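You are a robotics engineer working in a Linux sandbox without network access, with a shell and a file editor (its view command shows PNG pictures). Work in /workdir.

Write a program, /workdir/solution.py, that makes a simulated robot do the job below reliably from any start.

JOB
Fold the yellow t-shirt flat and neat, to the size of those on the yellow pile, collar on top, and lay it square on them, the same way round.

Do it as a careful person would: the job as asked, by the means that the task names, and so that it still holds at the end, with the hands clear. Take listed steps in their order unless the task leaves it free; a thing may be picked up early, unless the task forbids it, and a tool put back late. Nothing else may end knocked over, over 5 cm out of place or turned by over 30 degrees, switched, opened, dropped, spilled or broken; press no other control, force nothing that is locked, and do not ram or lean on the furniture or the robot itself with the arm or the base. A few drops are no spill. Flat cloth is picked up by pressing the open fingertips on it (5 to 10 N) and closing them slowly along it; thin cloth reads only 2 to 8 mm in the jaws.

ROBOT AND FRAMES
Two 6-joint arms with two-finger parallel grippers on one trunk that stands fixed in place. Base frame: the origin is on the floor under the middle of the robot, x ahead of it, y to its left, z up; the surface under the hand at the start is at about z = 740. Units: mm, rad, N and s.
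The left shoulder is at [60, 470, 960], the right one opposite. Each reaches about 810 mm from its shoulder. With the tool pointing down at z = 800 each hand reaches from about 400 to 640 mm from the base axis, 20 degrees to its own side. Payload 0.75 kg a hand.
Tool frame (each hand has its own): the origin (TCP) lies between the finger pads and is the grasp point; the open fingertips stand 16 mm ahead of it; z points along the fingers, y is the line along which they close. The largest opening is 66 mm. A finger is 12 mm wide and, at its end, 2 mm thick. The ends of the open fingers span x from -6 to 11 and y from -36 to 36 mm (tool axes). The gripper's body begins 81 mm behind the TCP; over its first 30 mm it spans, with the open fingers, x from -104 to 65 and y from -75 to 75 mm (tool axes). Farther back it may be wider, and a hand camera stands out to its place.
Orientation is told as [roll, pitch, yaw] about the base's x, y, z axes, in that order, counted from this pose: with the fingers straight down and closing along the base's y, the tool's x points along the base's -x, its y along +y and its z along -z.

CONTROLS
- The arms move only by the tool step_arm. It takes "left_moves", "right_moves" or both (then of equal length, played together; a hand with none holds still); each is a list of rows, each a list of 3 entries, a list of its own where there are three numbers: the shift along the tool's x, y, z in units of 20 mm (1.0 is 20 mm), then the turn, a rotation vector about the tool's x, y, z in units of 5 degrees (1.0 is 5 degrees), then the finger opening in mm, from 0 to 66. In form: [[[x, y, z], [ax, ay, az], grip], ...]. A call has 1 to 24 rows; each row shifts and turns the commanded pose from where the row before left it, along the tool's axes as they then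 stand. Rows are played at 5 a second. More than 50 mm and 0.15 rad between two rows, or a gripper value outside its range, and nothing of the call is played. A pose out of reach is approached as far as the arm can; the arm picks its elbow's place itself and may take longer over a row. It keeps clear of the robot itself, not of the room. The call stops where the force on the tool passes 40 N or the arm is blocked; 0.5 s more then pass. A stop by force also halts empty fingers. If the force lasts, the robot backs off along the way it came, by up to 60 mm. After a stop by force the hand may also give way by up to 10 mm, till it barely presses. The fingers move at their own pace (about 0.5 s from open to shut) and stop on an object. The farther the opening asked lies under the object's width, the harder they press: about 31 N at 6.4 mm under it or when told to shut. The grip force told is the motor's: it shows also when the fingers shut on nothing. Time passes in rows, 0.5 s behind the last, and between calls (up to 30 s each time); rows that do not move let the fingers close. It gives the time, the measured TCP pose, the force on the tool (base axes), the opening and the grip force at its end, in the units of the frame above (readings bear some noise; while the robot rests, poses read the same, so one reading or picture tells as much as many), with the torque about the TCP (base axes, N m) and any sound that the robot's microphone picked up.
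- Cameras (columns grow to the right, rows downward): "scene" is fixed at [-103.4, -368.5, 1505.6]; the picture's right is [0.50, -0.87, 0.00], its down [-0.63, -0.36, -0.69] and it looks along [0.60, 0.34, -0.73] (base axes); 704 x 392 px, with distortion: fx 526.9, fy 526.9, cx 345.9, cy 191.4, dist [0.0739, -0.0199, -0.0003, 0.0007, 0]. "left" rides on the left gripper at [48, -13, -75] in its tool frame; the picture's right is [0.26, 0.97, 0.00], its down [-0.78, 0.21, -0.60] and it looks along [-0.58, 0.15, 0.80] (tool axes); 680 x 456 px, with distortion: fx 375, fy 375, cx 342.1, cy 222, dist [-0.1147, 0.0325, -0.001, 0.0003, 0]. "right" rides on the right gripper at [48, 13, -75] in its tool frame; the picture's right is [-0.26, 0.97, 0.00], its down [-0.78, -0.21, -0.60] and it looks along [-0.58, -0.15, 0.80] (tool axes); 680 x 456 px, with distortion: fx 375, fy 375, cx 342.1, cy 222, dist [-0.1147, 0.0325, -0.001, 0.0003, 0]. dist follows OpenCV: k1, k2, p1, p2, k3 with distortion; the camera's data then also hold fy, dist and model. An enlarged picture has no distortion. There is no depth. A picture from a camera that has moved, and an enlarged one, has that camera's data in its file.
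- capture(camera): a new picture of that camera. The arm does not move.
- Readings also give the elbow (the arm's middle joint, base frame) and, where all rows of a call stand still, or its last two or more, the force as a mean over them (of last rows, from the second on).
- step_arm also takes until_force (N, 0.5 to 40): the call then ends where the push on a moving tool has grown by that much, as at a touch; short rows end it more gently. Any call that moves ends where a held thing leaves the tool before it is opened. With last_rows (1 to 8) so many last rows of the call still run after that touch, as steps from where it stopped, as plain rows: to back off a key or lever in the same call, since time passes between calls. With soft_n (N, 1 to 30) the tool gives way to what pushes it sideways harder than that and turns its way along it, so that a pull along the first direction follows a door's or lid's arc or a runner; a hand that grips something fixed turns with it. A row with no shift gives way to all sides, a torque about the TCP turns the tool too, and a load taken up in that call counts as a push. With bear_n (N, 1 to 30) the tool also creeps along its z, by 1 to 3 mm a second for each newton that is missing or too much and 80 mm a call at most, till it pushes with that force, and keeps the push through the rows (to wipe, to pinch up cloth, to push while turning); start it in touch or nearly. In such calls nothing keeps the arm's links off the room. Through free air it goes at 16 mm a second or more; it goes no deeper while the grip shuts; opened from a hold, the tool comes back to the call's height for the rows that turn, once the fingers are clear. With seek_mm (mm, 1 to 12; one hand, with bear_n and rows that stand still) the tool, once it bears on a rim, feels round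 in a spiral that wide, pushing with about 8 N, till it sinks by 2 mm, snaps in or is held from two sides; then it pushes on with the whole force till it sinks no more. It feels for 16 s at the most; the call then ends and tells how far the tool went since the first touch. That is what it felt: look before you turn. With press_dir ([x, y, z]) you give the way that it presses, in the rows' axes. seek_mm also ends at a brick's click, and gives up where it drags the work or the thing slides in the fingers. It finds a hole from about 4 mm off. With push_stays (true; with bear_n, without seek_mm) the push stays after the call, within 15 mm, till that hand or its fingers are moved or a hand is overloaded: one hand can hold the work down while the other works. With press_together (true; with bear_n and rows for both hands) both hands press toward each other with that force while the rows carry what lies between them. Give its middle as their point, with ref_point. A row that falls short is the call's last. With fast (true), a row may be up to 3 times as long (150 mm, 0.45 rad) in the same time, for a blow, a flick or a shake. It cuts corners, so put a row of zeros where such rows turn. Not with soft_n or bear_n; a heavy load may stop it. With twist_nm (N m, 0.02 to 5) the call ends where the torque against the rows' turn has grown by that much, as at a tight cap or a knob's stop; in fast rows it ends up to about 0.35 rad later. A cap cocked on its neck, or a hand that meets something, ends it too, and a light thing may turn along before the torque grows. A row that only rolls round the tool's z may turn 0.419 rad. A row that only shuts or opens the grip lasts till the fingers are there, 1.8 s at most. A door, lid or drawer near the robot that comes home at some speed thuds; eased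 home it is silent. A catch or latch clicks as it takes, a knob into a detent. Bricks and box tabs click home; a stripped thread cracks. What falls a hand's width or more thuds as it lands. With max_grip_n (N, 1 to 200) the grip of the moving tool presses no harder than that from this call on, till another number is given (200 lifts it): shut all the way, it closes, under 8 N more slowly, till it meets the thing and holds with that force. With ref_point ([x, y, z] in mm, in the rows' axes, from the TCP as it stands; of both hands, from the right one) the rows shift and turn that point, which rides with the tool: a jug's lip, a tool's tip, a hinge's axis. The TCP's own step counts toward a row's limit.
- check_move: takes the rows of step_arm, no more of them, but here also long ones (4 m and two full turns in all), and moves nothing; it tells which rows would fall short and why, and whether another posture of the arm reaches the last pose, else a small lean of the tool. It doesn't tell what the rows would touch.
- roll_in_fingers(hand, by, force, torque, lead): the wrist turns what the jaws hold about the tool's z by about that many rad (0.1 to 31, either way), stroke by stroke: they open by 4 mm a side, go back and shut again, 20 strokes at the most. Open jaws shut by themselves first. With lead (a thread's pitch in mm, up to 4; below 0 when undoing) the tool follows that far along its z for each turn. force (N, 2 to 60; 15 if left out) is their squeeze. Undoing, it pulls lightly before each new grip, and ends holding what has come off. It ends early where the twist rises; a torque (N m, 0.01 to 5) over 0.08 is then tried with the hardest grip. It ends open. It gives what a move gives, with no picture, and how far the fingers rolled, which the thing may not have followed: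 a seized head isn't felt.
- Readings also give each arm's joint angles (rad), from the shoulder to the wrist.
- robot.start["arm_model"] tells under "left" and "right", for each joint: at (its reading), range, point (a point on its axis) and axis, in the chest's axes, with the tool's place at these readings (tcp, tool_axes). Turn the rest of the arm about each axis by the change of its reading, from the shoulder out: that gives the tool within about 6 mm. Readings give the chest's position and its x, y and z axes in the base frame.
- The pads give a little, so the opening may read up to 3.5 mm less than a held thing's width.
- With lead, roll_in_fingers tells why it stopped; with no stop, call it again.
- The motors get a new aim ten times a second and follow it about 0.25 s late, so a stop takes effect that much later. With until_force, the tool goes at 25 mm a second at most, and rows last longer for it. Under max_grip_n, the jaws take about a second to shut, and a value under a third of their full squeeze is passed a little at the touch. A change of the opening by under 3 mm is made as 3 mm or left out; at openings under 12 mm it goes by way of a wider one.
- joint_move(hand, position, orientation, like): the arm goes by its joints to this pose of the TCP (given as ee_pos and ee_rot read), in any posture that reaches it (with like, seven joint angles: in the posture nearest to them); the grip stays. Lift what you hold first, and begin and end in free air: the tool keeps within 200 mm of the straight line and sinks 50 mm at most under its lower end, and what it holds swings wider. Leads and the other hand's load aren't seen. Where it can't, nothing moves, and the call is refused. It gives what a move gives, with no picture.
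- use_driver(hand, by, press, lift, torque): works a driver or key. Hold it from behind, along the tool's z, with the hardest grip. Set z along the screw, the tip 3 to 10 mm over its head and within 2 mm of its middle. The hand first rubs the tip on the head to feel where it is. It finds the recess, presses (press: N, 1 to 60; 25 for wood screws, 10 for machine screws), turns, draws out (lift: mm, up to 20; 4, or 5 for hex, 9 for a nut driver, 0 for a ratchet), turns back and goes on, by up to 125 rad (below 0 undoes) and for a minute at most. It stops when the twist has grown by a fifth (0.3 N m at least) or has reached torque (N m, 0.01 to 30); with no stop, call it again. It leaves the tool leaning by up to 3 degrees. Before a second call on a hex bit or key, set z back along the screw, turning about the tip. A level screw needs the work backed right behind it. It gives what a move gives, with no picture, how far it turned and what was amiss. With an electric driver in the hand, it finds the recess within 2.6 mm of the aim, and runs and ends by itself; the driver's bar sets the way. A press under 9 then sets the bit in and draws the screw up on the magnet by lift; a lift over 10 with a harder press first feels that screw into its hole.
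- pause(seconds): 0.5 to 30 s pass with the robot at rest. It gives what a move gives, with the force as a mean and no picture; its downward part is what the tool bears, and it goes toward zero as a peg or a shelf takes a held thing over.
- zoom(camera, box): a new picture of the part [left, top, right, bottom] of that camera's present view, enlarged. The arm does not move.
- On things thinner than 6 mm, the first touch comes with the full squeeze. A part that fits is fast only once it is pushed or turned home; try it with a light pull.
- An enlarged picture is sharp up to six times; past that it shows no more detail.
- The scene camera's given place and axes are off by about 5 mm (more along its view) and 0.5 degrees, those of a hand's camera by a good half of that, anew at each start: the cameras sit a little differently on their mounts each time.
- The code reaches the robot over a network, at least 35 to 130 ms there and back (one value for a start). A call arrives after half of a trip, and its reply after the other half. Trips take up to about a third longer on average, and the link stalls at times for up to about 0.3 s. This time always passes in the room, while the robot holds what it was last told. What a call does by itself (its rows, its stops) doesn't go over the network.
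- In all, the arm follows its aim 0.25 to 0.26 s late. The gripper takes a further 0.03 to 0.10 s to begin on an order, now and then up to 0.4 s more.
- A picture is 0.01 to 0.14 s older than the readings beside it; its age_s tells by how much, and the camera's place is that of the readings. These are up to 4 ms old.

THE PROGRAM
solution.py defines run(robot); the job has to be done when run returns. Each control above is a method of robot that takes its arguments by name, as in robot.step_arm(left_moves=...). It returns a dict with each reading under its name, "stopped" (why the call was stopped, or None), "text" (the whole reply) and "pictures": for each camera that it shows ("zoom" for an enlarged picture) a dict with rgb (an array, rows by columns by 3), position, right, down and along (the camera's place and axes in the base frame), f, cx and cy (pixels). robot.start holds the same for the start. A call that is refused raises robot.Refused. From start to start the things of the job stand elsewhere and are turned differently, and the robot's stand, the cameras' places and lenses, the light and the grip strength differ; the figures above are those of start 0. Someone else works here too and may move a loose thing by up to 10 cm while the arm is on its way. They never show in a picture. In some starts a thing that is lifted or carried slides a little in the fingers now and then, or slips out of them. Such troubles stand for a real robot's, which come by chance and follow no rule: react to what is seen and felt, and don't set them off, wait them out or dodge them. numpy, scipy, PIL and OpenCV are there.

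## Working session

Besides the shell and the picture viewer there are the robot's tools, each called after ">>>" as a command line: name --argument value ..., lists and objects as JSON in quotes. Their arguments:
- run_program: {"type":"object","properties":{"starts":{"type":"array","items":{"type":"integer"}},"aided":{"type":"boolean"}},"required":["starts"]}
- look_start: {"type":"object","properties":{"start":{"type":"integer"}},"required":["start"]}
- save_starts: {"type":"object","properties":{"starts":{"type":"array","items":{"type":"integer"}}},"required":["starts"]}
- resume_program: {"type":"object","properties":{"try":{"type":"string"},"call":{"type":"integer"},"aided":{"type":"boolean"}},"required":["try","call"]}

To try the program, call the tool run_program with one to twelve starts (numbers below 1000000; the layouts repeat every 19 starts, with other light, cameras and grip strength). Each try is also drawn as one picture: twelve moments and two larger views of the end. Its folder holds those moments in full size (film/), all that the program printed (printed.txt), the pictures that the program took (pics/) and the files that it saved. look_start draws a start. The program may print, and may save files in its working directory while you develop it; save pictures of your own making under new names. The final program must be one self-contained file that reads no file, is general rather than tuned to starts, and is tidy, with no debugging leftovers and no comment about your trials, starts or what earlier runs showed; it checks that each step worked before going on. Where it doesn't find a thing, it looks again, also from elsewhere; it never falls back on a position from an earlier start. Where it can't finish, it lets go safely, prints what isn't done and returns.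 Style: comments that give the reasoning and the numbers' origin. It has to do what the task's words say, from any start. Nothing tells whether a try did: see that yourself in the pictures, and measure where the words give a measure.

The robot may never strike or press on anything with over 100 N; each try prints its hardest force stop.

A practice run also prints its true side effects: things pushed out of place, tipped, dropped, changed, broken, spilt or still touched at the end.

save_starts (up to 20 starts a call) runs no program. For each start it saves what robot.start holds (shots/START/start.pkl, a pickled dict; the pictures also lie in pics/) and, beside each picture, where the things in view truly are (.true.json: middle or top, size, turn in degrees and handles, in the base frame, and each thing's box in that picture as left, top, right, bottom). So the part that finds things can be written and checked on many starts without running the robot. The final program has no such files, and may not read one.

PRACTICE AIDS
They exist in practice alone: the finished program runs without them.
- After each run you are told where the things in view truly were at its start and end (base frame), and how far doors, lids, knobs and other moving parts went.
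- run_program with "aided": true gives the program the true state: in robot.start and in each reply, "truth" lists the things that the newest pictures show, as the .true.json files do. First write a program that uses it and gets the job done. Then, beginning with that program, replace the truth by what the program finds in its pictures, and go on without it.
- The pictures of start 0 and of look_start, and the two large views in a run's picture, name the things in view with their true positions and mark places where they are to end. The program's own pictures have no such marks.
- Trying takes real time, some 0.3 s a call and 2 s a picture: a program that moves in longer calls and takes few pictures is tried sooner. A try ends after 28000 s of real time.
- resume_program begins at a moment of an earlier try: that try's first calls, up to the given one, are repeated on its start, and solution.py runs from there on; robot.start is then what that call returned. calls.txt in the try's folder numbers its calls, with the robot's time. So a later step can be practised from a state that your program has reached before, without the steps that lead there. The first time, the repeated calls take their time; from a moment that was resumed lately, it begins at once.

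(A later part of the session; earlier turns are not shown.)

View /workdir/pics/a.jpg

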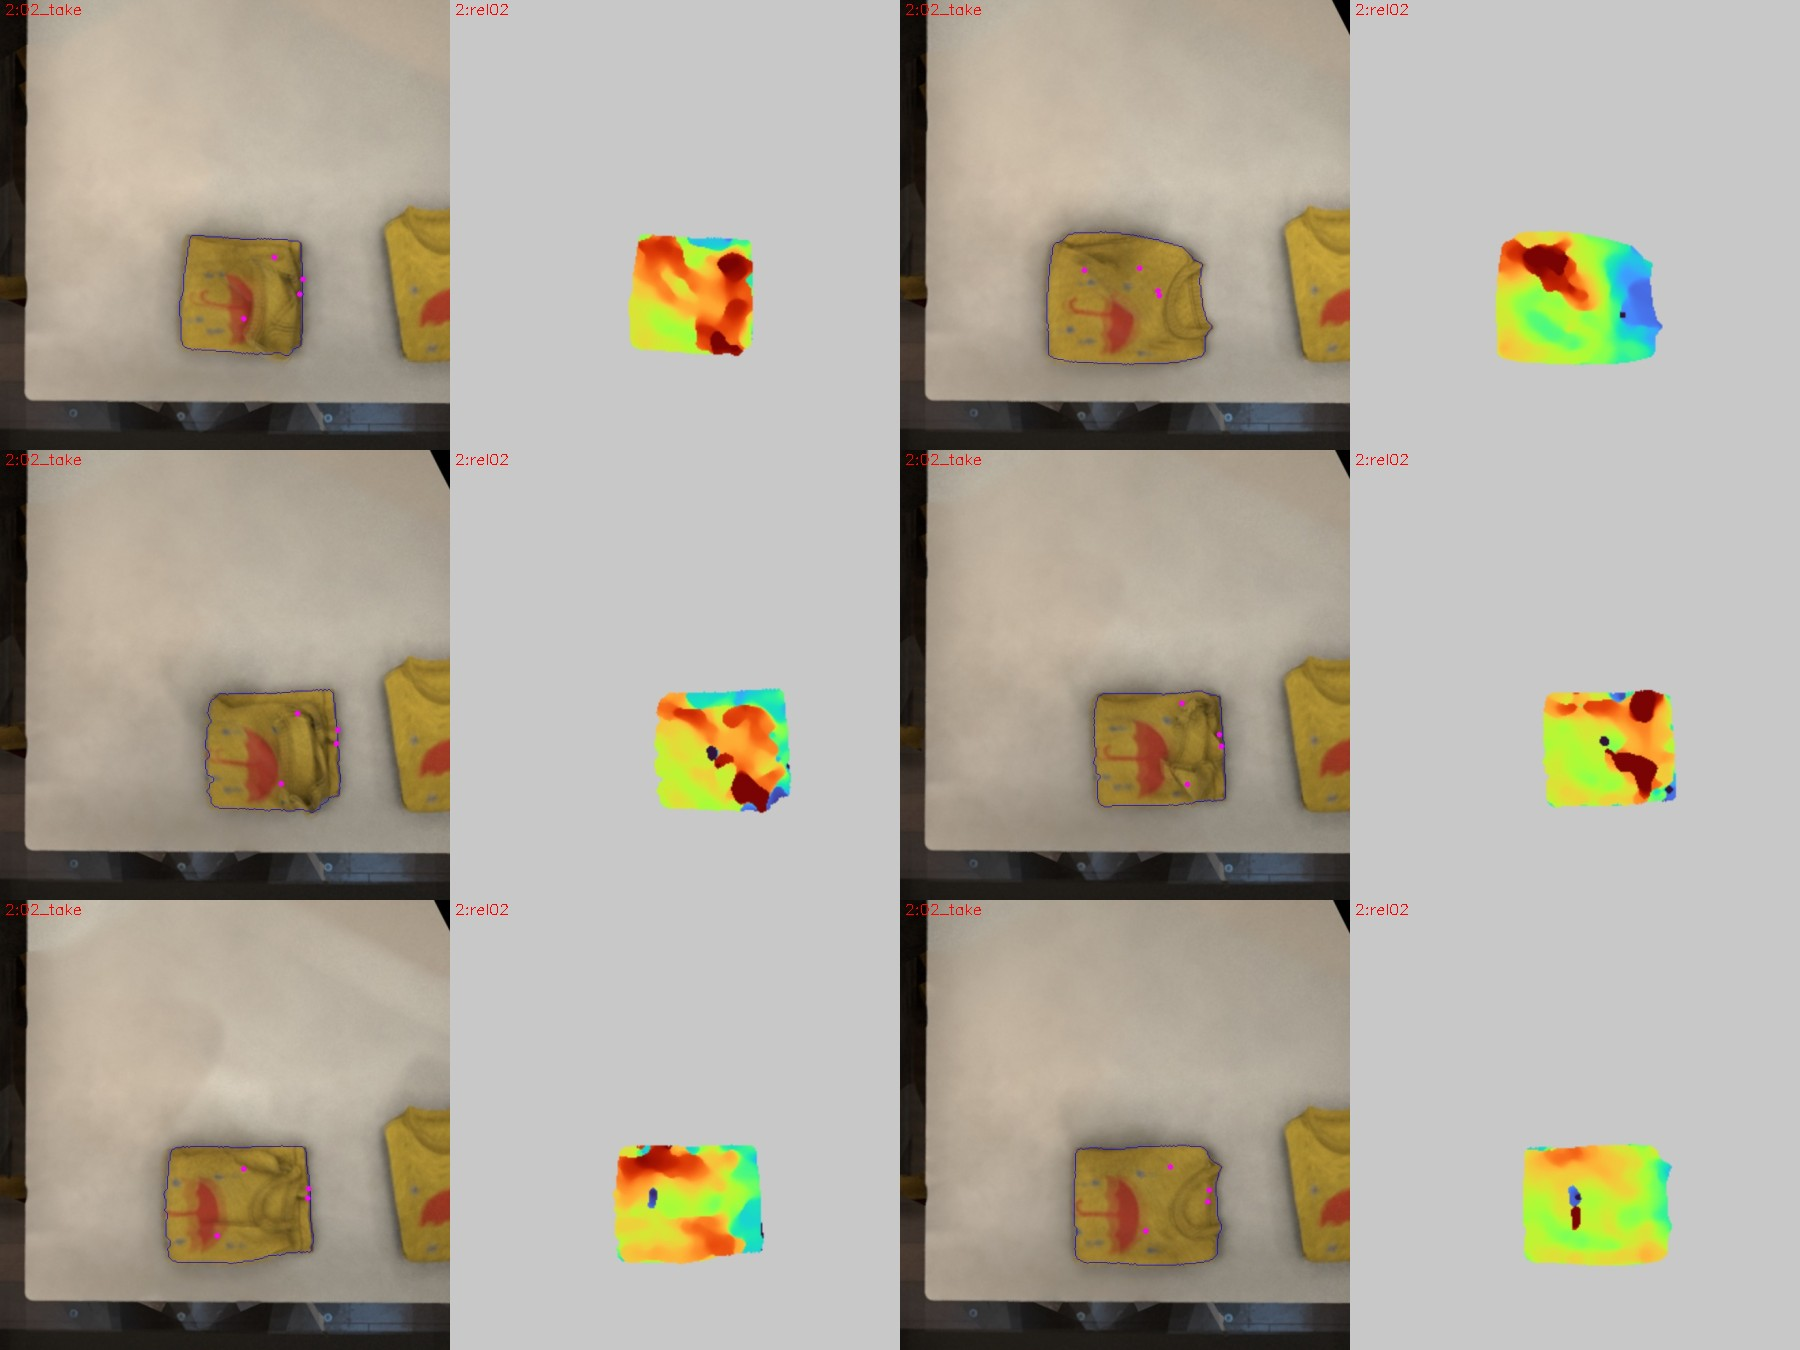

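```bash
cd /workdir && ls && wc -l src/*.py && cat mk.sh && cat src/a_motion.py
```

```text
dev
mk.sh
old
pics
runs
shots
solution.py
src
start0
  461 src/a_motion.py
  180 src/b_camera.py
   86 src/c_top.py
  102 src/d_shirt.py
  187 src/e_work.py
  459 src/f_job.py
 1475 total
#!/bin/sh
cd /workdir && cat src/*.py dev/dbg.py dev/which.py "$@" > solution.py
import itertools
from dataclasses import dataclass
from functools import cached_property

import cv2
import numpy as np
from scipy import ndimage
from scipy.interpolate import BPoly
from scipy.optimize import least_squares
from scipy.spatial import cKDTree
from scipy.spatial.transform import Rotation

HANDS = ("left", "right")
TABLE_Z = 740.0   # the work surface, from the task
TIP = 16.0        # the fingertips stand this far ahead of the TCP
OPEN = 66.0
AHEAD, LEFT, UP = np.eye(3)
DOWN = np.diag([-1.0, 1.0, -1.0])   # tool axes at roll = pitch = yaw = 0


class GiveUp(Exception):
    """The job cannot be finished; the message says what is not done."""


class Interrupted(Exception):
    """A step failed in a way that a new look may mend."""


class Unreachable(Interrupted):
    """No safe way was found for a move; nothing of it has been played."""


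class Untidy(Exception):
    """The shirt is not as the last step should have left it: it must be folded anew."""


def require(condition, complaint):
    if not condition:
        raise Untidy(complaint)


# ---------------------------------------------------------------- geometry

def length(v):
    return np.linalg.norm(v, axis=-1)


def unit(v):
    v = np.asarray(v, float)
    return v / np.maximum(length(v), 1e-9)[..., None]


def heading(v):
    return np.arctan2(v[..., 1], v[..., 0])


def direction(angle):
    return np.stack([np.cos(angle), np.sin(angle)], -1)


def across(v):
    """The plane vector v, turned a quarter to the left."""
    return np.stack([-v[..., 1], v[..., 0]], -1)


def wrap(angle, period=2 * np.pi):
    return (angle + period / 2) % period - period / 2


def angle_from(first, second):
    return wrap(heading(second) - heading(first))


def above(xy, height):
    return np.array([xy[0], xy[1], TABLE_Z + height])


def turn(rotvecs):
    rotvecs = np.asarray(rotvecs, float)
    return Rotation.from_rotvec(rotvecs.reshape(-1, 3)).as_matrix().reshape(rotvecs.shape + (3,))


def about(axis, angles):
    return turn(np.multiply.outer(angles, axis))


def rotvec(matrix):
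    return Rotation.from_matrix(matrix).as_rotvec()


def tool_axes(yaw, lean=0.0, tilt=0.0):
    """Fingers down, then swung toward the yaw (lean) and to its left (tilt).

    Leaning keeps the closing line level; tilting does not.
    """
    swing = np.multiply.outer(tilt, AHEAD) - np.multiply.outer(lean, LEFT)
    return about(UP, yaw) @ turn(swing) @ DOWN


def between(first, second, share):
    return (first[0] + share * (second[0] - first[0]),
            first[1] @ turn(share * rotvec(first[1].T @ second[1])))


def dotted(line, spacing=8.0):
    """Evenly spaced points along a line of corners."""
    return np.concatenate([np.linspace(a, b, int(length(np.subtract(b, a)) / spacing) + 1, endpoint=False)
                           for a, b in zip(line, line[1:])])


@dataclass
class Frame:
    """Plane axes of a garment: toward its collar and to the left of that."""

    origin: np.ndarray
    up: np.ndarray
    size: np.ndarray = None   # length and width, where it is a rectangle round the origin

    @property
    def axes(self):
        return np.array([self.up, across(self.up)])

    def place(self, point, side=1):
        return self.origin + self.way(point, side)

    def way(self, vector, side=1):
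        return np.multiply(vector, (1, side)) @ self.axes

    def local(self, points):
        return (points - self.origin) @ self.axes.T

    def corners(self):
        return self.place(self.size / 2 * [(1, 1), (1, -1), (-1, -1), (-1, 1)])

    def outside(self, points):
        """How far points lie beyond the rectangle's edges; below zero within."""
        return (np.abs(self.local(points)) - self.size / 2).max(axis=-1)


# -------------------------------------------------------------------- arms

class Arm:
    """One arm. A pose is (point between the fingertips, tool axes).

    The six angles are base yaw, upper arm's pitch from the vertical, elbow
    bend, forearm roll, wrist bend and tool roll. The true angles are the
    motors' angles plus `offset`, which the calibration finds. The methods
    take whole arrays of poses as well.
    """

    # The joint ranges of arm_model in these angles, less a margin for sag.
    # Elbow and wrist stay bent, so they never pass through a singularity.
    LOW = np.array([-2.0, -1.0, 0.38, -2.9, 0.25, -2.95])
    HIGH = np.array([2.0, 1.38, 2.7, 2.9, 2.14, 2.95])

    # Balls that cover the hand, as (x, y, z from the fingertips, radius):
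    # fingers, both ends of their rail, motor, camera, palm and wrist.
    HAND_BALLS = np.array([(0, 0, -45, 28), (0, 50, -112, 36), (0, -50, -112, 36), (-80, 0, -115, 40),
                           (48, 0, -95, 22), (0, 0, -165, 38), (0, 0, -216, 38)], float)
    FOREARM_BALLS = np.array([0.17, 0.35, 0.55, 0.77, 1.0])   # from wrist to elbow
    RADII = np.r_[HAND_BALLS[:, 3], np.full(len(FOREARM_BALLS), 33)]

    def __init__(self, name, start):
        model = start["arm_model"][name]
        points = np.array(model["point"] + [model["tcp"]]) + start["chest position"]
        shoulder, elbow, wrist, tcp = points[[1, 3, 5, 7]]
        self.name = name
        self.side = np.sign(shoulder[1])
        self.shoulder = shoulder
        self.upper = length(elbow - shoulder)
        self.fore = length(wrist - elbow)
        self.hand = length(tcp - wrist) + TIP
        self.offset = np.zeros(6)
        self.mount = np.zeros(6)   # the camera's turn and shift on the tool
        self.grip = OPEN
        self.read(start)
        self.sent = self.motors    # the pose that the next row starts from
        # High up before its own shoulder, the hand is out of the other's way.
        self.rest = (above((370, 400 * self.side), 420), tool_axes(-0.2 * self.side, 0.3))

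    def read(self, reply):
        axes = Rotation.from_euler("xyz", reply[self.name + "_ee_rot"]).as_matrix() @ DOWN
        self.motors = (np.array(reply[self.name + "_ee_pos"]) + TIP * axes[:, 2], axes)
        self.force = np.array(reply[self.name + "_force"])
        self.width = reply[self.name + "_gripper_width"]

    def angles(self, pose):
        tip, axes = pose
        wrist = tip - self.hand * axes[..., 2] - self.shoulder
        a, b, c = self.upper, self.fore, length(wrist)
        bend = np.pi - np.arccos(np.clip((a * a + b * b - c * c) / (2 * a * b), -1, 1))
        pitch = np.arccos(wrist[..., 2] / c) - np.arccos(np.clip((a * a + c * c - b * b) / (2 * a * c), -1, 1))
        forearm = about(UP, heading(wrist)) @ about(LEFT, pitch + bend - np.pi / 2)
        m = forearm.swapaxes(-1, -2) @ (axes[..., ::-1] * [1, 1, -1])
        return np.stack([heading(wrist), pitch, bend, np.arctan2(m[..., 1, 0], -m[..., 2, 0]),
                         np.arccos(np.clip(m[..., 0, 0], -1, 1)), np.arctan2(m[..., 0, 1], m[..., 0, 2])], -1)

    def elbow(self, q):
        return self.shoulder + self.upper * (about(UP, q[..., 0]) @ about(LEFT, q[..., 1]))[..., 2]

    def pose(self, q):
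        forearm = about(UP, q[..., 0]) @ about(LEFT, q[..., 1] + q[..., 2] - np.pi / 2)
        m = forearm @ about(AHEAD, q[..., 3]) @ about(LEFT, q[..., 4]) @ about(AHEAD, q[..., 5])
        return self.elbow(q) + self.fore * forearm[..., 0] + self.hand * m[..., 0], m[..., ::-1] * [-1, 1, 1]

    def to_true(self, pose):
        return self.pose(self.angles(pose) + self.offset)

    def to_motors(self, pose):
        """The pose to command; one that would lock the elbow straight is drawn in."""
        tip, axes = pose
        wrist = tip - self.hand * axes[:, 2] - self.shoulder
        excess = max(length(wrist) - (self.upper + self.fore) * np.cos(0.3 / 2), 0)
        return self.pose(self.angles((tip - excess * unit(wrist), axes)) - self.offset)

    def allows(self, q, margin=0.0):
        q = q - self.offset
        return np.all((q > self.LOW + margin) & (q < self.HIGH - margin), axis=-1)

    def reaches(self, pose):
        return self.allows(self.angles(pose))

    def balls(self, q):
        tip, axes = self.pose(q)
        hand = tip[..., None, :] + self.HAND_BALLS[:, :3] @ axes.swapaxes(-1, -2)
        wrist = hand[..., -1:, :]
        forearm = wrist + self.FOREARM_BALLS[:, None] * (self.elbow(q)[..., None, :] - wrist)
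        return np.concatenate([hand, forearm], -2)

    @property
    def aim(self):
        return self.to_true(self.sent)

    @property
    def actual(self):
        return self.to_true(self.motors)

    @property
    def holds(self):
        # Empty jaws shut to 0; the thinnest cloth reads about 2 mm.
        return self.grip == 0 and self.width > 0.6


def gap(balls, others):
    """The least distance between the surfaces of two arms."""
    centres = length(balls[..., :, None, :] - others[..., None, :, :])
    return (centres - Arm.RADII[:, None] - Arm.RADII).min(axis=(-1, -2))


@dataclass
class Room:
    """The table's edges and the pile. Until they are seen, only high moves are made."""

    near: float = 200.0
    far: float = 800.0
    left: float = 180.0
    right: float = -580.0
    pile: Frame = None
    pile_height: float = 0.0

    def ground(self, xy, margin):
        """The pile's height where it lies within the margin, else zero. It feels 5 mm higher than it looks."""
        return (self.pile_height + 5) * (self.pile.outside(xy) < margin) if self.pile else 0

    def clearance(self, balls):
        x, y, z = np.moveaxis(balls, -1, 0)
        height = z - TABLE_Z
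        table = height - self.ground(balls[..., :2], Arm.RADII)
        table[..., 0] = np.inf   # the fingers may touch it
        # A bench 140 mm higher begins just beyond the left edge, walls beyond the far
        # and the right one; the robot's own base plate ends at x = 170, 100 mm up.
        bench = np.hypot(np.maximum(self.left + 15 - y, 0), np.maximum(height - 145, 0))
        plate = np.hypot(np.maximum(x - 170, 0), np.maximum(height - 100, 0))
        return (np.minimum.reduce([table, bench, plate, self.far - x, y - self.right]) - Arm.RADII).min(axis=-1)


@dataclass
class Station:
    """A place on the way of held cloth."""

    tips: list               # (x, y, height over the table) for each holding hand
    twist: float = 0.0       # the cloth's turn about the vertical since the pinch
    lean: tuple = (0, 0)     # where the fingers should swing from the vertical, rad
    care: float = 0.1        # how much that lean matters
    step: float = 45.0       # mm a row on the way here
    wring: float = 0.0       # the left hand's own yaw, and the right one's the other way
    pressing: bool = False   # both fingertips stand on the cloth


class Motion:
    """Plans moves clear of the room and of the other arm, and plays them."""

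    MARGIN = 10.0   # mm; an arm comes to rest up to a centimetre off its command
    SWINGS = np.radians([(lean, tilt) for lean in range(-90, 91, 10) for tilt in range(-90, 91, 10)
                         if np.hypot(lean, tilt) < 95])

    def __init__(self, robot):
        self.robot = robot
        self.room = Room()
        self.arms = [Arm(name, robot.start) for name in HANDS]

    def other(self, arm):
        return self.arms[arm is self.arms[0]]

    def play(self, rows, fast=False):
        """Play rows of {arm: (true pose, opening)}; an arm left out holds still."""
        moves = {arm: [] for arm in self.arms}
        for row in rows:
            goals = {arm: arm.to_motors(row[arm][0]) if arm in row else arm.sent for arm in self.arms}
            steps = {arm: (tip - arm.sent[0] - TIP * (axes - arm.sent[1])[:, 2], rotvec(arm.sent[1].T @ axes))
                     for arm, (tip, axes) in goals.items()}
            # A row may take 50 mm and 0.15 rad, a fast one three times that.
            size = max(max(length(shift) / 49.5, length(twist) / 0.148) for shift, twist in steps.values())
            count = max(1, int(np.ceil(size / (3 if fast else 1))))
            for arm, (shift, twist) in steps.items():
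                arm.grip = float(row[arm][1]) if arm in row else arm.grip
                for i in range(count):
                    axes = arm.sent[1] @ turn(twist * i / count)
                    moves[arm].append([(axes.T @ shift / count / 20).tolist(),
                                       (np.degrees(twist) / count / 5).tolist(), arm.grip])
                arm.sent = goals[arm]
        for i in range(0, len(moves[self.arms[0]]), 24):
            self.call({arm.name + "_moves": moves[arm][i:i + 24] for arm in self.arms}, fast)

    def call(self, moves, fast):
        try:
            reply = self.robot.step_arm(fast=fast, **moves)
            trouble = reply["stopped"] or ("out of reach" in reply["text"] and "a pose was out of reach")
        except self.robot.Refused as refusal:
            reply, trouble = self.robot.pause(seconds=0.5), str(refusal)
        for arm in self.arms:
            arm.read(reply)
            if trouble:   # the remaining rows were not played: go on from where the arms are
                arm.sent = arm.motors
        if trouble:
            raise Interrupted(trouble)

    @staticmethod
    def line(starts, goals, grip, step=45.0, fast=False):
        """Rows along straight lines between poses, about `step` mm each."""
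        count = max(max(length(goals[arm][0] - starts[arm][0]) / step,
                        length(rotvec(starts[arm][1].T @ goals[arm][1])) / (0.3 if fast else 0.13))
                    for arm in goals)
        shares = np.linspace(0, 1, max(1, int(np.ceil(count - 0.05))) + 1)[1:]
        return [{arm: (between(starts[arm], goals[arm], share), grip) for arm in goals} for share in shares]

    def swing(self, goals, grips=None):
        """Move empty hands through free air, by way of their rest if need be."""
        now = {arm: arm.angles(arm.aim) for arm in self.arms}
        end = {**now, **{arm: arm.angles(pose) for arm, pose in goals.items()}}
        rest = {arm: arm.angles(arm.rest) for arm in self.arms}
        routes = [[now, end]]
        routes += [[now, {**now, arm: end[arm]}, end] for arm in self.arms]
        routes += [[now, {**now, arm: rest[arm]}, {**end, arm: rest[arm]}, end] for arm in self.arms]
        routes += [[now, rest, end]]
        for route in routes:
            legs = [self.joint_path(a, b) for a, b in zip(route, route[1:])]
            paths = {arm: np.concatenate([[now[arm]]] + [leg[arm] for leg in legs]) for arm in self.arms}
            left, right = (arm.balls(paths[arm]) for arm in self.arms)
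            room = np.minimum.reduce([gap(left, right), self.room.clearance(left), self.room.clearance(right)])
            # Fast rows cut corners, so they get twice the margin where their ends allow it.
            if room.min() >= min(2 * self.MARGIN, room[0] - 2, room[-1] - 2):
                rows = [{arm: (arm.pose(paths[arm][i]), (grips or {}).get(arm, arm.grip)) for arm in self.arms}
                        for i in range(1, len(room))]
                return self.play(rows + [{}], fast=True)
        raise Unreachable("no free way for the hands")

    @staticmethod
    def joint_path(first, last):
        """Joint angles row by row, with the fingertips kept from dipping."""
        pace = np.array([0.14, 0.14, 0.18, 0.3, 0.25, 0.35])   # rad a row; slower where heavy
        count = max(2, int(np.ceil(max(np.max(np.abs(last[arm] - first[arm]) / pace) for arm in first))))
        paths = {}
        for arm in first:
            q = np.linspace(first[arm], last[arm], count + 1)
            tips, axes = arm.pose(q)
            tips[:, 2] = np.maximum(tips[:, 2], min(tips[0, 2], tips[-1, 2]))
            raised = arm.angles((tips, axes))
            paths[arm] = np.where(arm.allows(raised)[:, None], raised, q)[1:]
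        return paths

    def plan(self, arms, closings, stations):
        """Poses of the holding hands at each station; the first is the pinch.

        The hands are planned one after the other, each keeping clear of what
        is known of the other one, and then once more with both known.
        """
        tips = np.array([station.tips for station in stations], float) + TABLE_Z * UP
        balls = {arm: np.tile(arm.balls(arm.angles(arm.rest)), (len(stations), 1, 1)) for arm in self.arms}
        for i, arm in enumerate(arms):   # to begin with, a hand is a column over its fingers
            balls[arm] = tips[:, i, None] + np.linspace(45, 170, len(Arm.RADII))[:, None] * UP
        twists = np.array([station.twist + station.wring * np.array([1, -1]) for station in stations])
        leans = np.array([station.lean for station in stations])
        plans, costs = {}, {}
        for i, arm in (list(enumerate(arms)) * 2)[:2 * len(arms) - 1]:
            inward = (tips.mean(1) - tips[:, i])[:, :2]   # hands nearer than 180 mm both lean apart
            wishes = leans + unit(inward) * np.maximum(90 - length(inward), 0)[:, None] / 110
            costs[arm], plans[arm] = self.plan_hand(arm, stations, tips[:, i], heading(closings[i]) + twists[:, i],
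                                                    wishes, balls[self.other(arm)])
            balls[arm] = arm.balls(plans[arm])
        return [{arm: arm.pose(plans[arm][i]) for arm in arms} for i in range(len(stations))], sum(costs.values())

    def plan_hand(self, arm, stations, tips, closings, wishes, others):
        """The cheapest joint angles along the stations, by dynamic programming.

        What costs: closing off the wanted line, leaning off the wanted way,
        and joint travel. The yaw follows the cloth, so as not to wring it.
        """
        cares = np.array([station.care for station in stations])
        pressing = np.array([station.pressing for station in stations])
        level = (self.SWINGS[:, 1] == 0) & (np.abs(self.SWINGS[:, 0]) < 0.9)
        best = (np.inf, None)
        for off, flip in itertools.product(np.radians([0, 15, -15, 30, -30, 45, -45, 65, -65, 90]), (0, np.pi)):
            if 3 * off ** 2 >= best[0]:
                break
            yaws = closings + np.pi / 2 + flip + off
            axes = about(UP, yaws)[:, None] @ tool_axes(0.0, *self.SWINGS.T)
            q = arm.angles((tips[:, None], axes))
            free = arm.allows(q, 0.03)
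            # There must be reach left to press, and to come and go from above.
            for lift in (-12, 80):
                free[pressing] &= level & arm.reaches((tips[pressing, None] + lift * UP, axes[pressing]))
            if not free.any(axis=1).all():
                continue
            balls = arm.balls(q[free])
            free[free] = np.minimum(self.room.clearance(balls), gap(balls, others[np.nonzero(free)[0]])) > self.MARGIN
            ahead = direction(yaws)[:, None]
            swings = self.SWINGS[:, :1] * ahead + self.SWINGS[:, 1:] * across(ahead)
            cost = np.where(free, cares[:, None] * length(swings - wishes[:, None]) ** 2, np.inf)
            total, back = cost[0] + 3 * off ** 2, []
            for i in range(1, len(tips)):
                travel = length(q[i][:, None] - q[i - 1])
                span = max(length(tips[i] - tips[i - 1]), 30) / 100
                options = total + np.where(travel < 1.3, 0.2 * travel ** 2 / span, np.inf)
                back.append(options.argmin(axis=1))
                total = options.min(axis=1) + cost[i]
            if total.min() < best[0]:
                choice = [total.argmin()]
                for links in reversed(back):
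                    choice.insert(0, links[choice[0]])
                best = (total.min(), q[np.arange(len(tips)), choice])
        if best[1] is None:
            raise Unreachable(f"the {arm.name} hand cannot follow the cloth's way")
        return best


def subdivide(stations, spacing=70.0):
    """Stations close enough that straight moves between them stay in reach and keep the cloth taut."""
    dense = stations[:1]
    for a, b in zip(stations, stations[1:]):
        first, last = np.array(a.tips, float), np.array(b.tips, float)
        twist = b.twist - a.twist
        count = int(np.ceil(max(length(last - first).max() / max(2 * b.step, spacing), abs(twist) / 0.4)))
        for share in np.arange(1, count) / max(count, 1):
            tips = sum(weight * (ends.mean(0) + (ends - ends.mean(0)) @ about(UP, part * twist).T)
                       for ends, weight, part in ((first, 1 - share, share), (last, share, share - 1)))
            lean = (1 - share) * np.array(a.lean) + share * np.array(b.lean)
            dense.append(Station(tips, a.twist + share * twist, lean, min(a.care, b.care), b.step,
                                 a.wring + share * (b.wring - a.wring), a.pressing and b.pressing))
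        dense.append(b)
    return dense
```

```bash
cd /workdir && cat src/b_camera.py src/c_top.py
```

```text
# ----------------------------------------------------------------- cameras

class View:
    """A picture, with its lens and the place that it was taken from."""

    def __init__(self, picture, arm=None):
        self.rgb = np.ascontiguousarray(picture["rgb"], np.uint8)
        self.lens = np.array([[picture["f"], 0, picture["cx"]],
                              [0, picture.get("fy", picture["f"]), picture["cy"]], [0, 0, 1]])
        self.dist = np.array(picture.get("dist", np.zeros(5)), float)
        self.position = np.array(picture["position"], float)
        self.axes = np.column_stack([picture["right"], picture["down"], picture["along"]])
        self.arm = arm
        if arm:
            tip, axes = arm.motors
            self.angles = arm.angles(arm.motors)
            self.on_tool = (axes.T @ (self.position - tip), axes.T @ self.axes)
            self.correct()

    def correct(self):
        """Place a hand camera by its arm's present calibration."""
        arm = self.arm
        tip, axes = arm.pose(self.angles + arm.offset)
        self.position = tip + axes @ (self.on_tool[0] + arm.mount[3:])
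        self.axes = axes @ turn(arm.mount[:3]) @ self.on_tool[1]

    def pixels(self, points):
        local = ((points - self.position) @ self.axes).astype(np.float32)
        depth = np.maximum(local[..., 2], 1)
        x, y = np.clip(local[..., 0] / depth, -3, 3), np.clip(local[..., 1] / depth, -3, 3)
        k1, k2, p1, p2, k3 = self.dist.tolist()
        r2 = x * x + y * y
        gain = 1 + r2 * (k1 + r2 * (k2 + r2 * k3))
        bent = np.stack([x * gain + 2 * p1 * x * y + p2 * (r2 + 2 * x * x),
                         y * gain + 2 * p2 * x * y + p1 * (r2 + 2 * y * y)], -1)
        bent[r2 > 2] = 9   # far outside the picture the lens formula folds back
        return (bent * self.lens.diagonal()[:2] + self.lens[:2, 2]).astype(np.float32)

    def sample(self, image, points):
        """The values of an image of this view where a grid of points shows."""
        return cv2.remap(image, self.pixels(points), None, cv2.INTER_LINEAR)

    def shows_past(self, balls, radius):
        """A mask of the pixels whose rays miss all the balls."""
        rows, columns = np.indices(self.rgb.shape[:2])
        rays = unit(np.dstack([columns, rows, np.ones(rows.shape)]) @ np.linalg.inv(self.lens).T @ self.axes.T)
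        offsets = balls - self.position
        return np.all(rays @ offsets.T < np.sqrt(np.maximum(length(offsets) ** 2 - radius ** 2, 0)), axis=-1)

    def colours(self):
        """Masks of the yellow cloth, of its red print and of the bare table."""
        smooth = cv2.GaussianBlur(self.rgb, (0, 0), 0.8).astype(np.float32)
        _, sat, val = cv2.split(cv2.cvtColor(smooth, cv2.COLOR_RGB2HSV))
        # The table is the bright grey thing in view: it gives the white balance.
        grey = sat < max(0.3, np.percentile(sat, 5) + 0.01)
        white = np.median(smooth[grey & (val >= np.percentile(val[grey], 75))], axis=0)
        hue, sat, val = cv2.split(cv2.cvtColor(smooth / np.maximum(white, 1), cv2.COLOR_RGB2HSV))
        yellow = (hue > 39) & (hue < 66) & (sat > 0.42) & (val > 0.2)   # wood lies below hue 39
        red = ((hue < 22) | (hue > 345)) & (sat > 0.5) & (val > 0.35)
        return yellow, red, (sat < 0.25) & (val > 0.6)

    def weave(self):
        """The cloth's fine pattern at an even contrast, stacked on its mask."""
        yellow, red, _ = self.colours()
        mask = cv2.morphologyEx(np.float32(yellow | red), cv2.MORPH_CLOSE, np.ones((9, 9)))
        mask = cv2.erode(mask, np.ones((3, 3)))

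        def blur(image, sigma):
            return cv2.GaussianBlur(image * mask, (0, 0), sigma) / (cv2.GaussianBlur(mask, (0, 0), sigma) + 1e-6)

        light = np.log(np.float32(self.rgb[..., :2]).mean(2) + 5)
        detail = blur(light, 0.7) - blur(light, 2.5)
        return np.dstack([mask * detail / np.sqrt(blur(detail ** 2, 2.5) + 1e-6), mask])


def grid(low, high, cell, z):
    """Points of a level plane; rows run along x and columns along y."""
    x, y = np.meshgrid(np.arange(low[0], high[0], cell), np.arange(low[1], high[1], cell), indexing="ij")
    return np.stack([x, y, np.full(x.shape, z)], -1).astype(float)


def camera_pose(arm, eye, target, yaw):
    """The pose whose camera sees the target between the open fingers.

    The camera is at eye, or as much nearer to the shoulder as reach demands.
    """
    lens = np.array([48, -13 * arm.side, -75 - TIP])   # from the task's camera data
    sight = unit([-0.55, 0.15 * arm.side, 0.82])
    rough = tool_axes(yaw, -0.6)
    for retreat in range(0, 240, 10):
        place = eye + retreat * unit(arm.shoulder - eye)
        now, wanted = rough @ sight, unit(target - place)
        axes = about(unit(np.cross(now, wanted)), np.arccos(np.clip(now @ wanted, -1, 1))) @ rough
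        if arm.allows(arm.angles((place - axes @ lens, axes)), 0.03):
            return place - axes @ lens, axes
    return None


def cloth_features(view):
    """SIFT features of the cloth's weave and print, and the rays to them.

    They are found in a top view, which makes far-apart views look alike.
    """
    points = grid((150, -660), (720, 240), 1.0, TABLE_Z + 35)
    yellow, red, _ = view.colours()
    mask = cv2.morphologyEx(view.sample(np.uint8(yellow | red), points), cv2.MORPH_CLOSE, np.ones((15, 15)))
    sift = cv2.SIFT_create(1200, contrastThreshold=0.005)
    keys, descriptors = sift.detectAndCompute(view.sample(view.rgb, points)[..., 1],
                                              cv2.erode(mask, np.ones((7, 7))))
    places = points[0, 0] + np.array([(k.pt[1], k.pt[0], 0) for k in keys]).reshape(-1, 3)
    rays = (places - view.position) @ view.axes
    return places[:, :2], descriptors, rays / np.linalg.norm(rays, axis=1, keepdims=True)


def match_views(views):
    """Rows of (view i, view j, ray in i, ray in j) for features seen twice."""
    features = [cloth_features(view) for view in views]
    matches = []
    for (i, a), (j, b) in itertools.combinations(enumerate(features), 2):
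        if min(len(a[0]), len(b[0])) < 10:
            continue
        pairs = np.array([(m.queryIdx, m.trainIdx) for m, second in cv2.BFMatcher().knnMatch(a[1], b[1], 2)
                          if m.distance < 0.72 * second.distance])
        if len(pairs) < 8:
            continue
        _, agree = cv2.estimateAffine2D(a[0][pairs[:, 0]], b[0][pairs[:, 1]], ransacReprojThreshold=6)
        pairs = pairs[agree.ravel() > 0]
        if len(pairs) >= 8:
            matches += [(i, j, a[2][m], b[2][n]) for m, n in pairs[::1 + len(pairs) // 25]]
    return matches


def fit_offsets(arms, views):
    """Set the joint offsets so that rays to the same feature meet.

    Returns the share of features whose rays then meet within 1.5 pixels.
    """
    matches = match_views(views)
    if sum(views[i].arm is not views[j].arm for i, j, _, _ in matches) < 30:
        return 0.0
    first, second, rays1, rays2 = (np.array(column) for column in zip(*matches))
    # Expected sizes: the wrist bears the task's 2 to 6 degrees, the long links
    # only its "some millimetres"; a camera's mount is off 0.3 degrees and 3 mm.
    spread = np.r_[np.radians([1, 0.5, 0.5, 3, 3, 3, 0.25, 0.25, 0.25]), 2, 2, 2]

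    def misses(x):
        for arm, values in zip(arms, x.reshape(2, -1) * spread):
            arm.offset, arm.mount = values[:6], values[6:]
        for view in views:
            view.correct()
        eyes, axes = np.array([v.position for v in views]), np.array([v.axes for v in views])
        u = np.einsum("nij,nj->ni", axes[first], rays1)
        v = np.einsum("nij,nj->ni", axes[second], rays2)
        base = eyes[second] - eyes[first]
        scale = np.sqrt((np.cross(base, u) ** 2 + np.cross(base, v) ** 2).sum(1)) + 1e-6
        return views[0].lens[0, 0] * (np.cross(u, v) * base).sum(1) / scale

    def residuals(x, knee):
        r = misses(x)   # beyond the knee, false matches count less and less
        return np.r_[0.5 * r / (1 + (r / knee) ** 2) ** 0.3, x]

    x = np.zeros(2 * len(spread))
    for knee in (10, 1):
        x = least_squares(residuals, x, args=(knee,), max_nfev=12).x
    return np.mean(np.abs(misses(x)) < 1.5)


def calibration_poses(arm, target):
    """Views of the target that between them work every joint of the arm."""
    # The camera's place from the target (ahead, to the arm's side, up) and
    # the hand's yaw from the arm's own heading.
    stations = [(-20, 170, 300, 0), (80, 130, 260, 70), (0, 20, 330, 120), (-40, 60, 450, 95),
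                (60, 30, 250, 10), (100, 200, 330, -60), (-50, 40, 260, -80), (30, 100, 480, -135)]
    poses = []
    for ahead, aside, up, yaw in stations:
        eye = target + [ahead, aside * arm.side, up]
        eye[:2] = np.clip(eye[:2], (300, -330), (560, 250))   # clear of the trunk and the walls
        poses.append(camera_pose(arm, eye, target, heading(eye - arm.shoulder) + arm.side * np.radians(yaw)))
    return [pose for pose in poses if pose]

# ---------------------------------------------------------------- top view

CELL = 2.0                             # mm; about the hand cameras' resolution
MAP_LOW = np.array([80.0, -740.0])     # the map spans all that the arms reach
MAP_HIGH = np.array([940.0, 340.0])
MAP = grid(MAP_LOW, MAP_HIGH, CELL, TABLE_Z)


def to_cells(xy):
    """Base-frame points as (column, row) of the map."""
    return ((np.asarray(xy) - MAP_LOW) / CELL)[..., ::-1]


def to_mm(cells):
    return np.asarray(cells, float)[..., ::-1] * CELL + MAP_LOW


def disc(radius):
    size = 2 * int(round(radius / CELL)) + 1
    return cv2.getStructuringElement(cv2.MORPH_ELLIPSE, (size, size))


def places(mask):
    return np.argwhere(mask) * CELL + MAP_LOW


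def outline(mask):
    contours, _ = cv2.findContours(np.uint8(mask), cv2.RETR_EXTERNAL, cv2.CHAIN_APPROX_NONE)
    return to_mm(max(contours, key=cv2.contourArea)[:, 0])


def pieces(mask, least_area):
    """The connected parts of a mask, the largest first."""
    labels, count = ndimage.label(mask)
    areas = np.bincount(labels.ravel(), minlength=count + 1) * CELL ** 2
    return [labels == i for i in np.argsort(-areas) if i and areas[i] >= least_area]


class TopView:
    """Several views merged on a level plane."""

    def __init__(self, views, height=3.0):
        self.views = views
        points = MAP + height * UP
        votes = sum(np.float32(view.sample(np.float32(np.dstack(view.colours())), points) > 0.5)
                    for view in views)
        yellow, red, table = votes.transpose(2, 0, 1)
        # Raised cloth hides table behind it, so one sight of bare table decides.
        cloth = cv2.morphologyEx(np.uint8((yellow + red > 0) & (table == 0)), cv2.MORPH_CLOSE, disc(4))
        self.cloth = cv2.morphologyEx(np.uint8(ndimage.binary_fill_holes(cloth)), cv2.MORPH_OPEN, disc(2)) > 0
        self.red = self.cloth & (red > yellow)
        self.table = table > 0

    def table_edges(self):
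        """The table's near and far x and its left and right y, from where it ends in the pictures."""
        surface = pieces(cv2.morphologyEx(np.uint8(self.table | self.cloth), cv2.MORPH_OPEN, disc(6)), 0)[0]
        x, y = places(surface).T
        near = [x[y == column].min() for column in np.arange(-200, 121, 20) if np.any(y == column)]
        left = [y[x == row].max() for row in np.arange(340, 641, 20) if np.any(x == row)]
        right = [y[x == row].min() for row in np.arange(380, 541, 20) if np.any(x == row)]
        # The far wall may be as pale as the table, but the gap between them is a dark line.
        points = grid((700, -260), (1020, 160), CELL, TABLE_Z)
        darkness = sum(cv2.morphologyEx(view.sample(np.float32(view.rgb).mean(2), points), cv2.MORPH_BLACKHAT,
                                        np.ones((11, 1))).sum(1) for view in self.views)
        return np.median(near), points[darkness.argmax(), 0, 0], np.percentile(left, 20), np.percentile(right, 70)

    def relief(self, mask):
        """Heights of the cloth: at each cell, where the views' weave agrees best."""
        rows, columns = ndimage.find_objects(cv2.dilate(np.uint8(mask), disc(10)))[0]
        points = MAP[rows, columns]
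        weaves = [view.weave() for view in self.views]
        levels, scores = np.arange(-15.0, 100.0, 3.0), []
        for level in levels:
            seen = np.array([view.sample(weave, points + level * UP) for view, weave in zip(self.views, weaves)])
            pairs = cv2.GaussianBlur(seen.sum(0) ** 2 - (seen ** 2).sum(0), (0, 0), 3)
            scores.append(pairs[..., 0] / (pairs[..., 1] + 0.5))
        scores = np.array(scores)
        peak = np.clip(scores.argmax(0), 1, len(levels) - 2)
        below, top, over = (np.take_along_axis(scores, peak[None] + i, 0)[0] for i in (-1, 0, 1))
        fine = np.clip((over - below) / (2 * np.maximum(2 * top - below - over, 1e-6)), -1, 1)
        # Cells without a clear match take the height of the nearest that has one.
        nearest = ndimage.distance_transform_edt(top < 0.17, return_distances=False, return_indices=True)
        heights = np.zeros(mask.shape, np.float32)
        heights[rows, columns] = ndimage.median_filter((levels[peak] + 3 * fine)[tuple(nearest)], 7)
        return heights * mask
```

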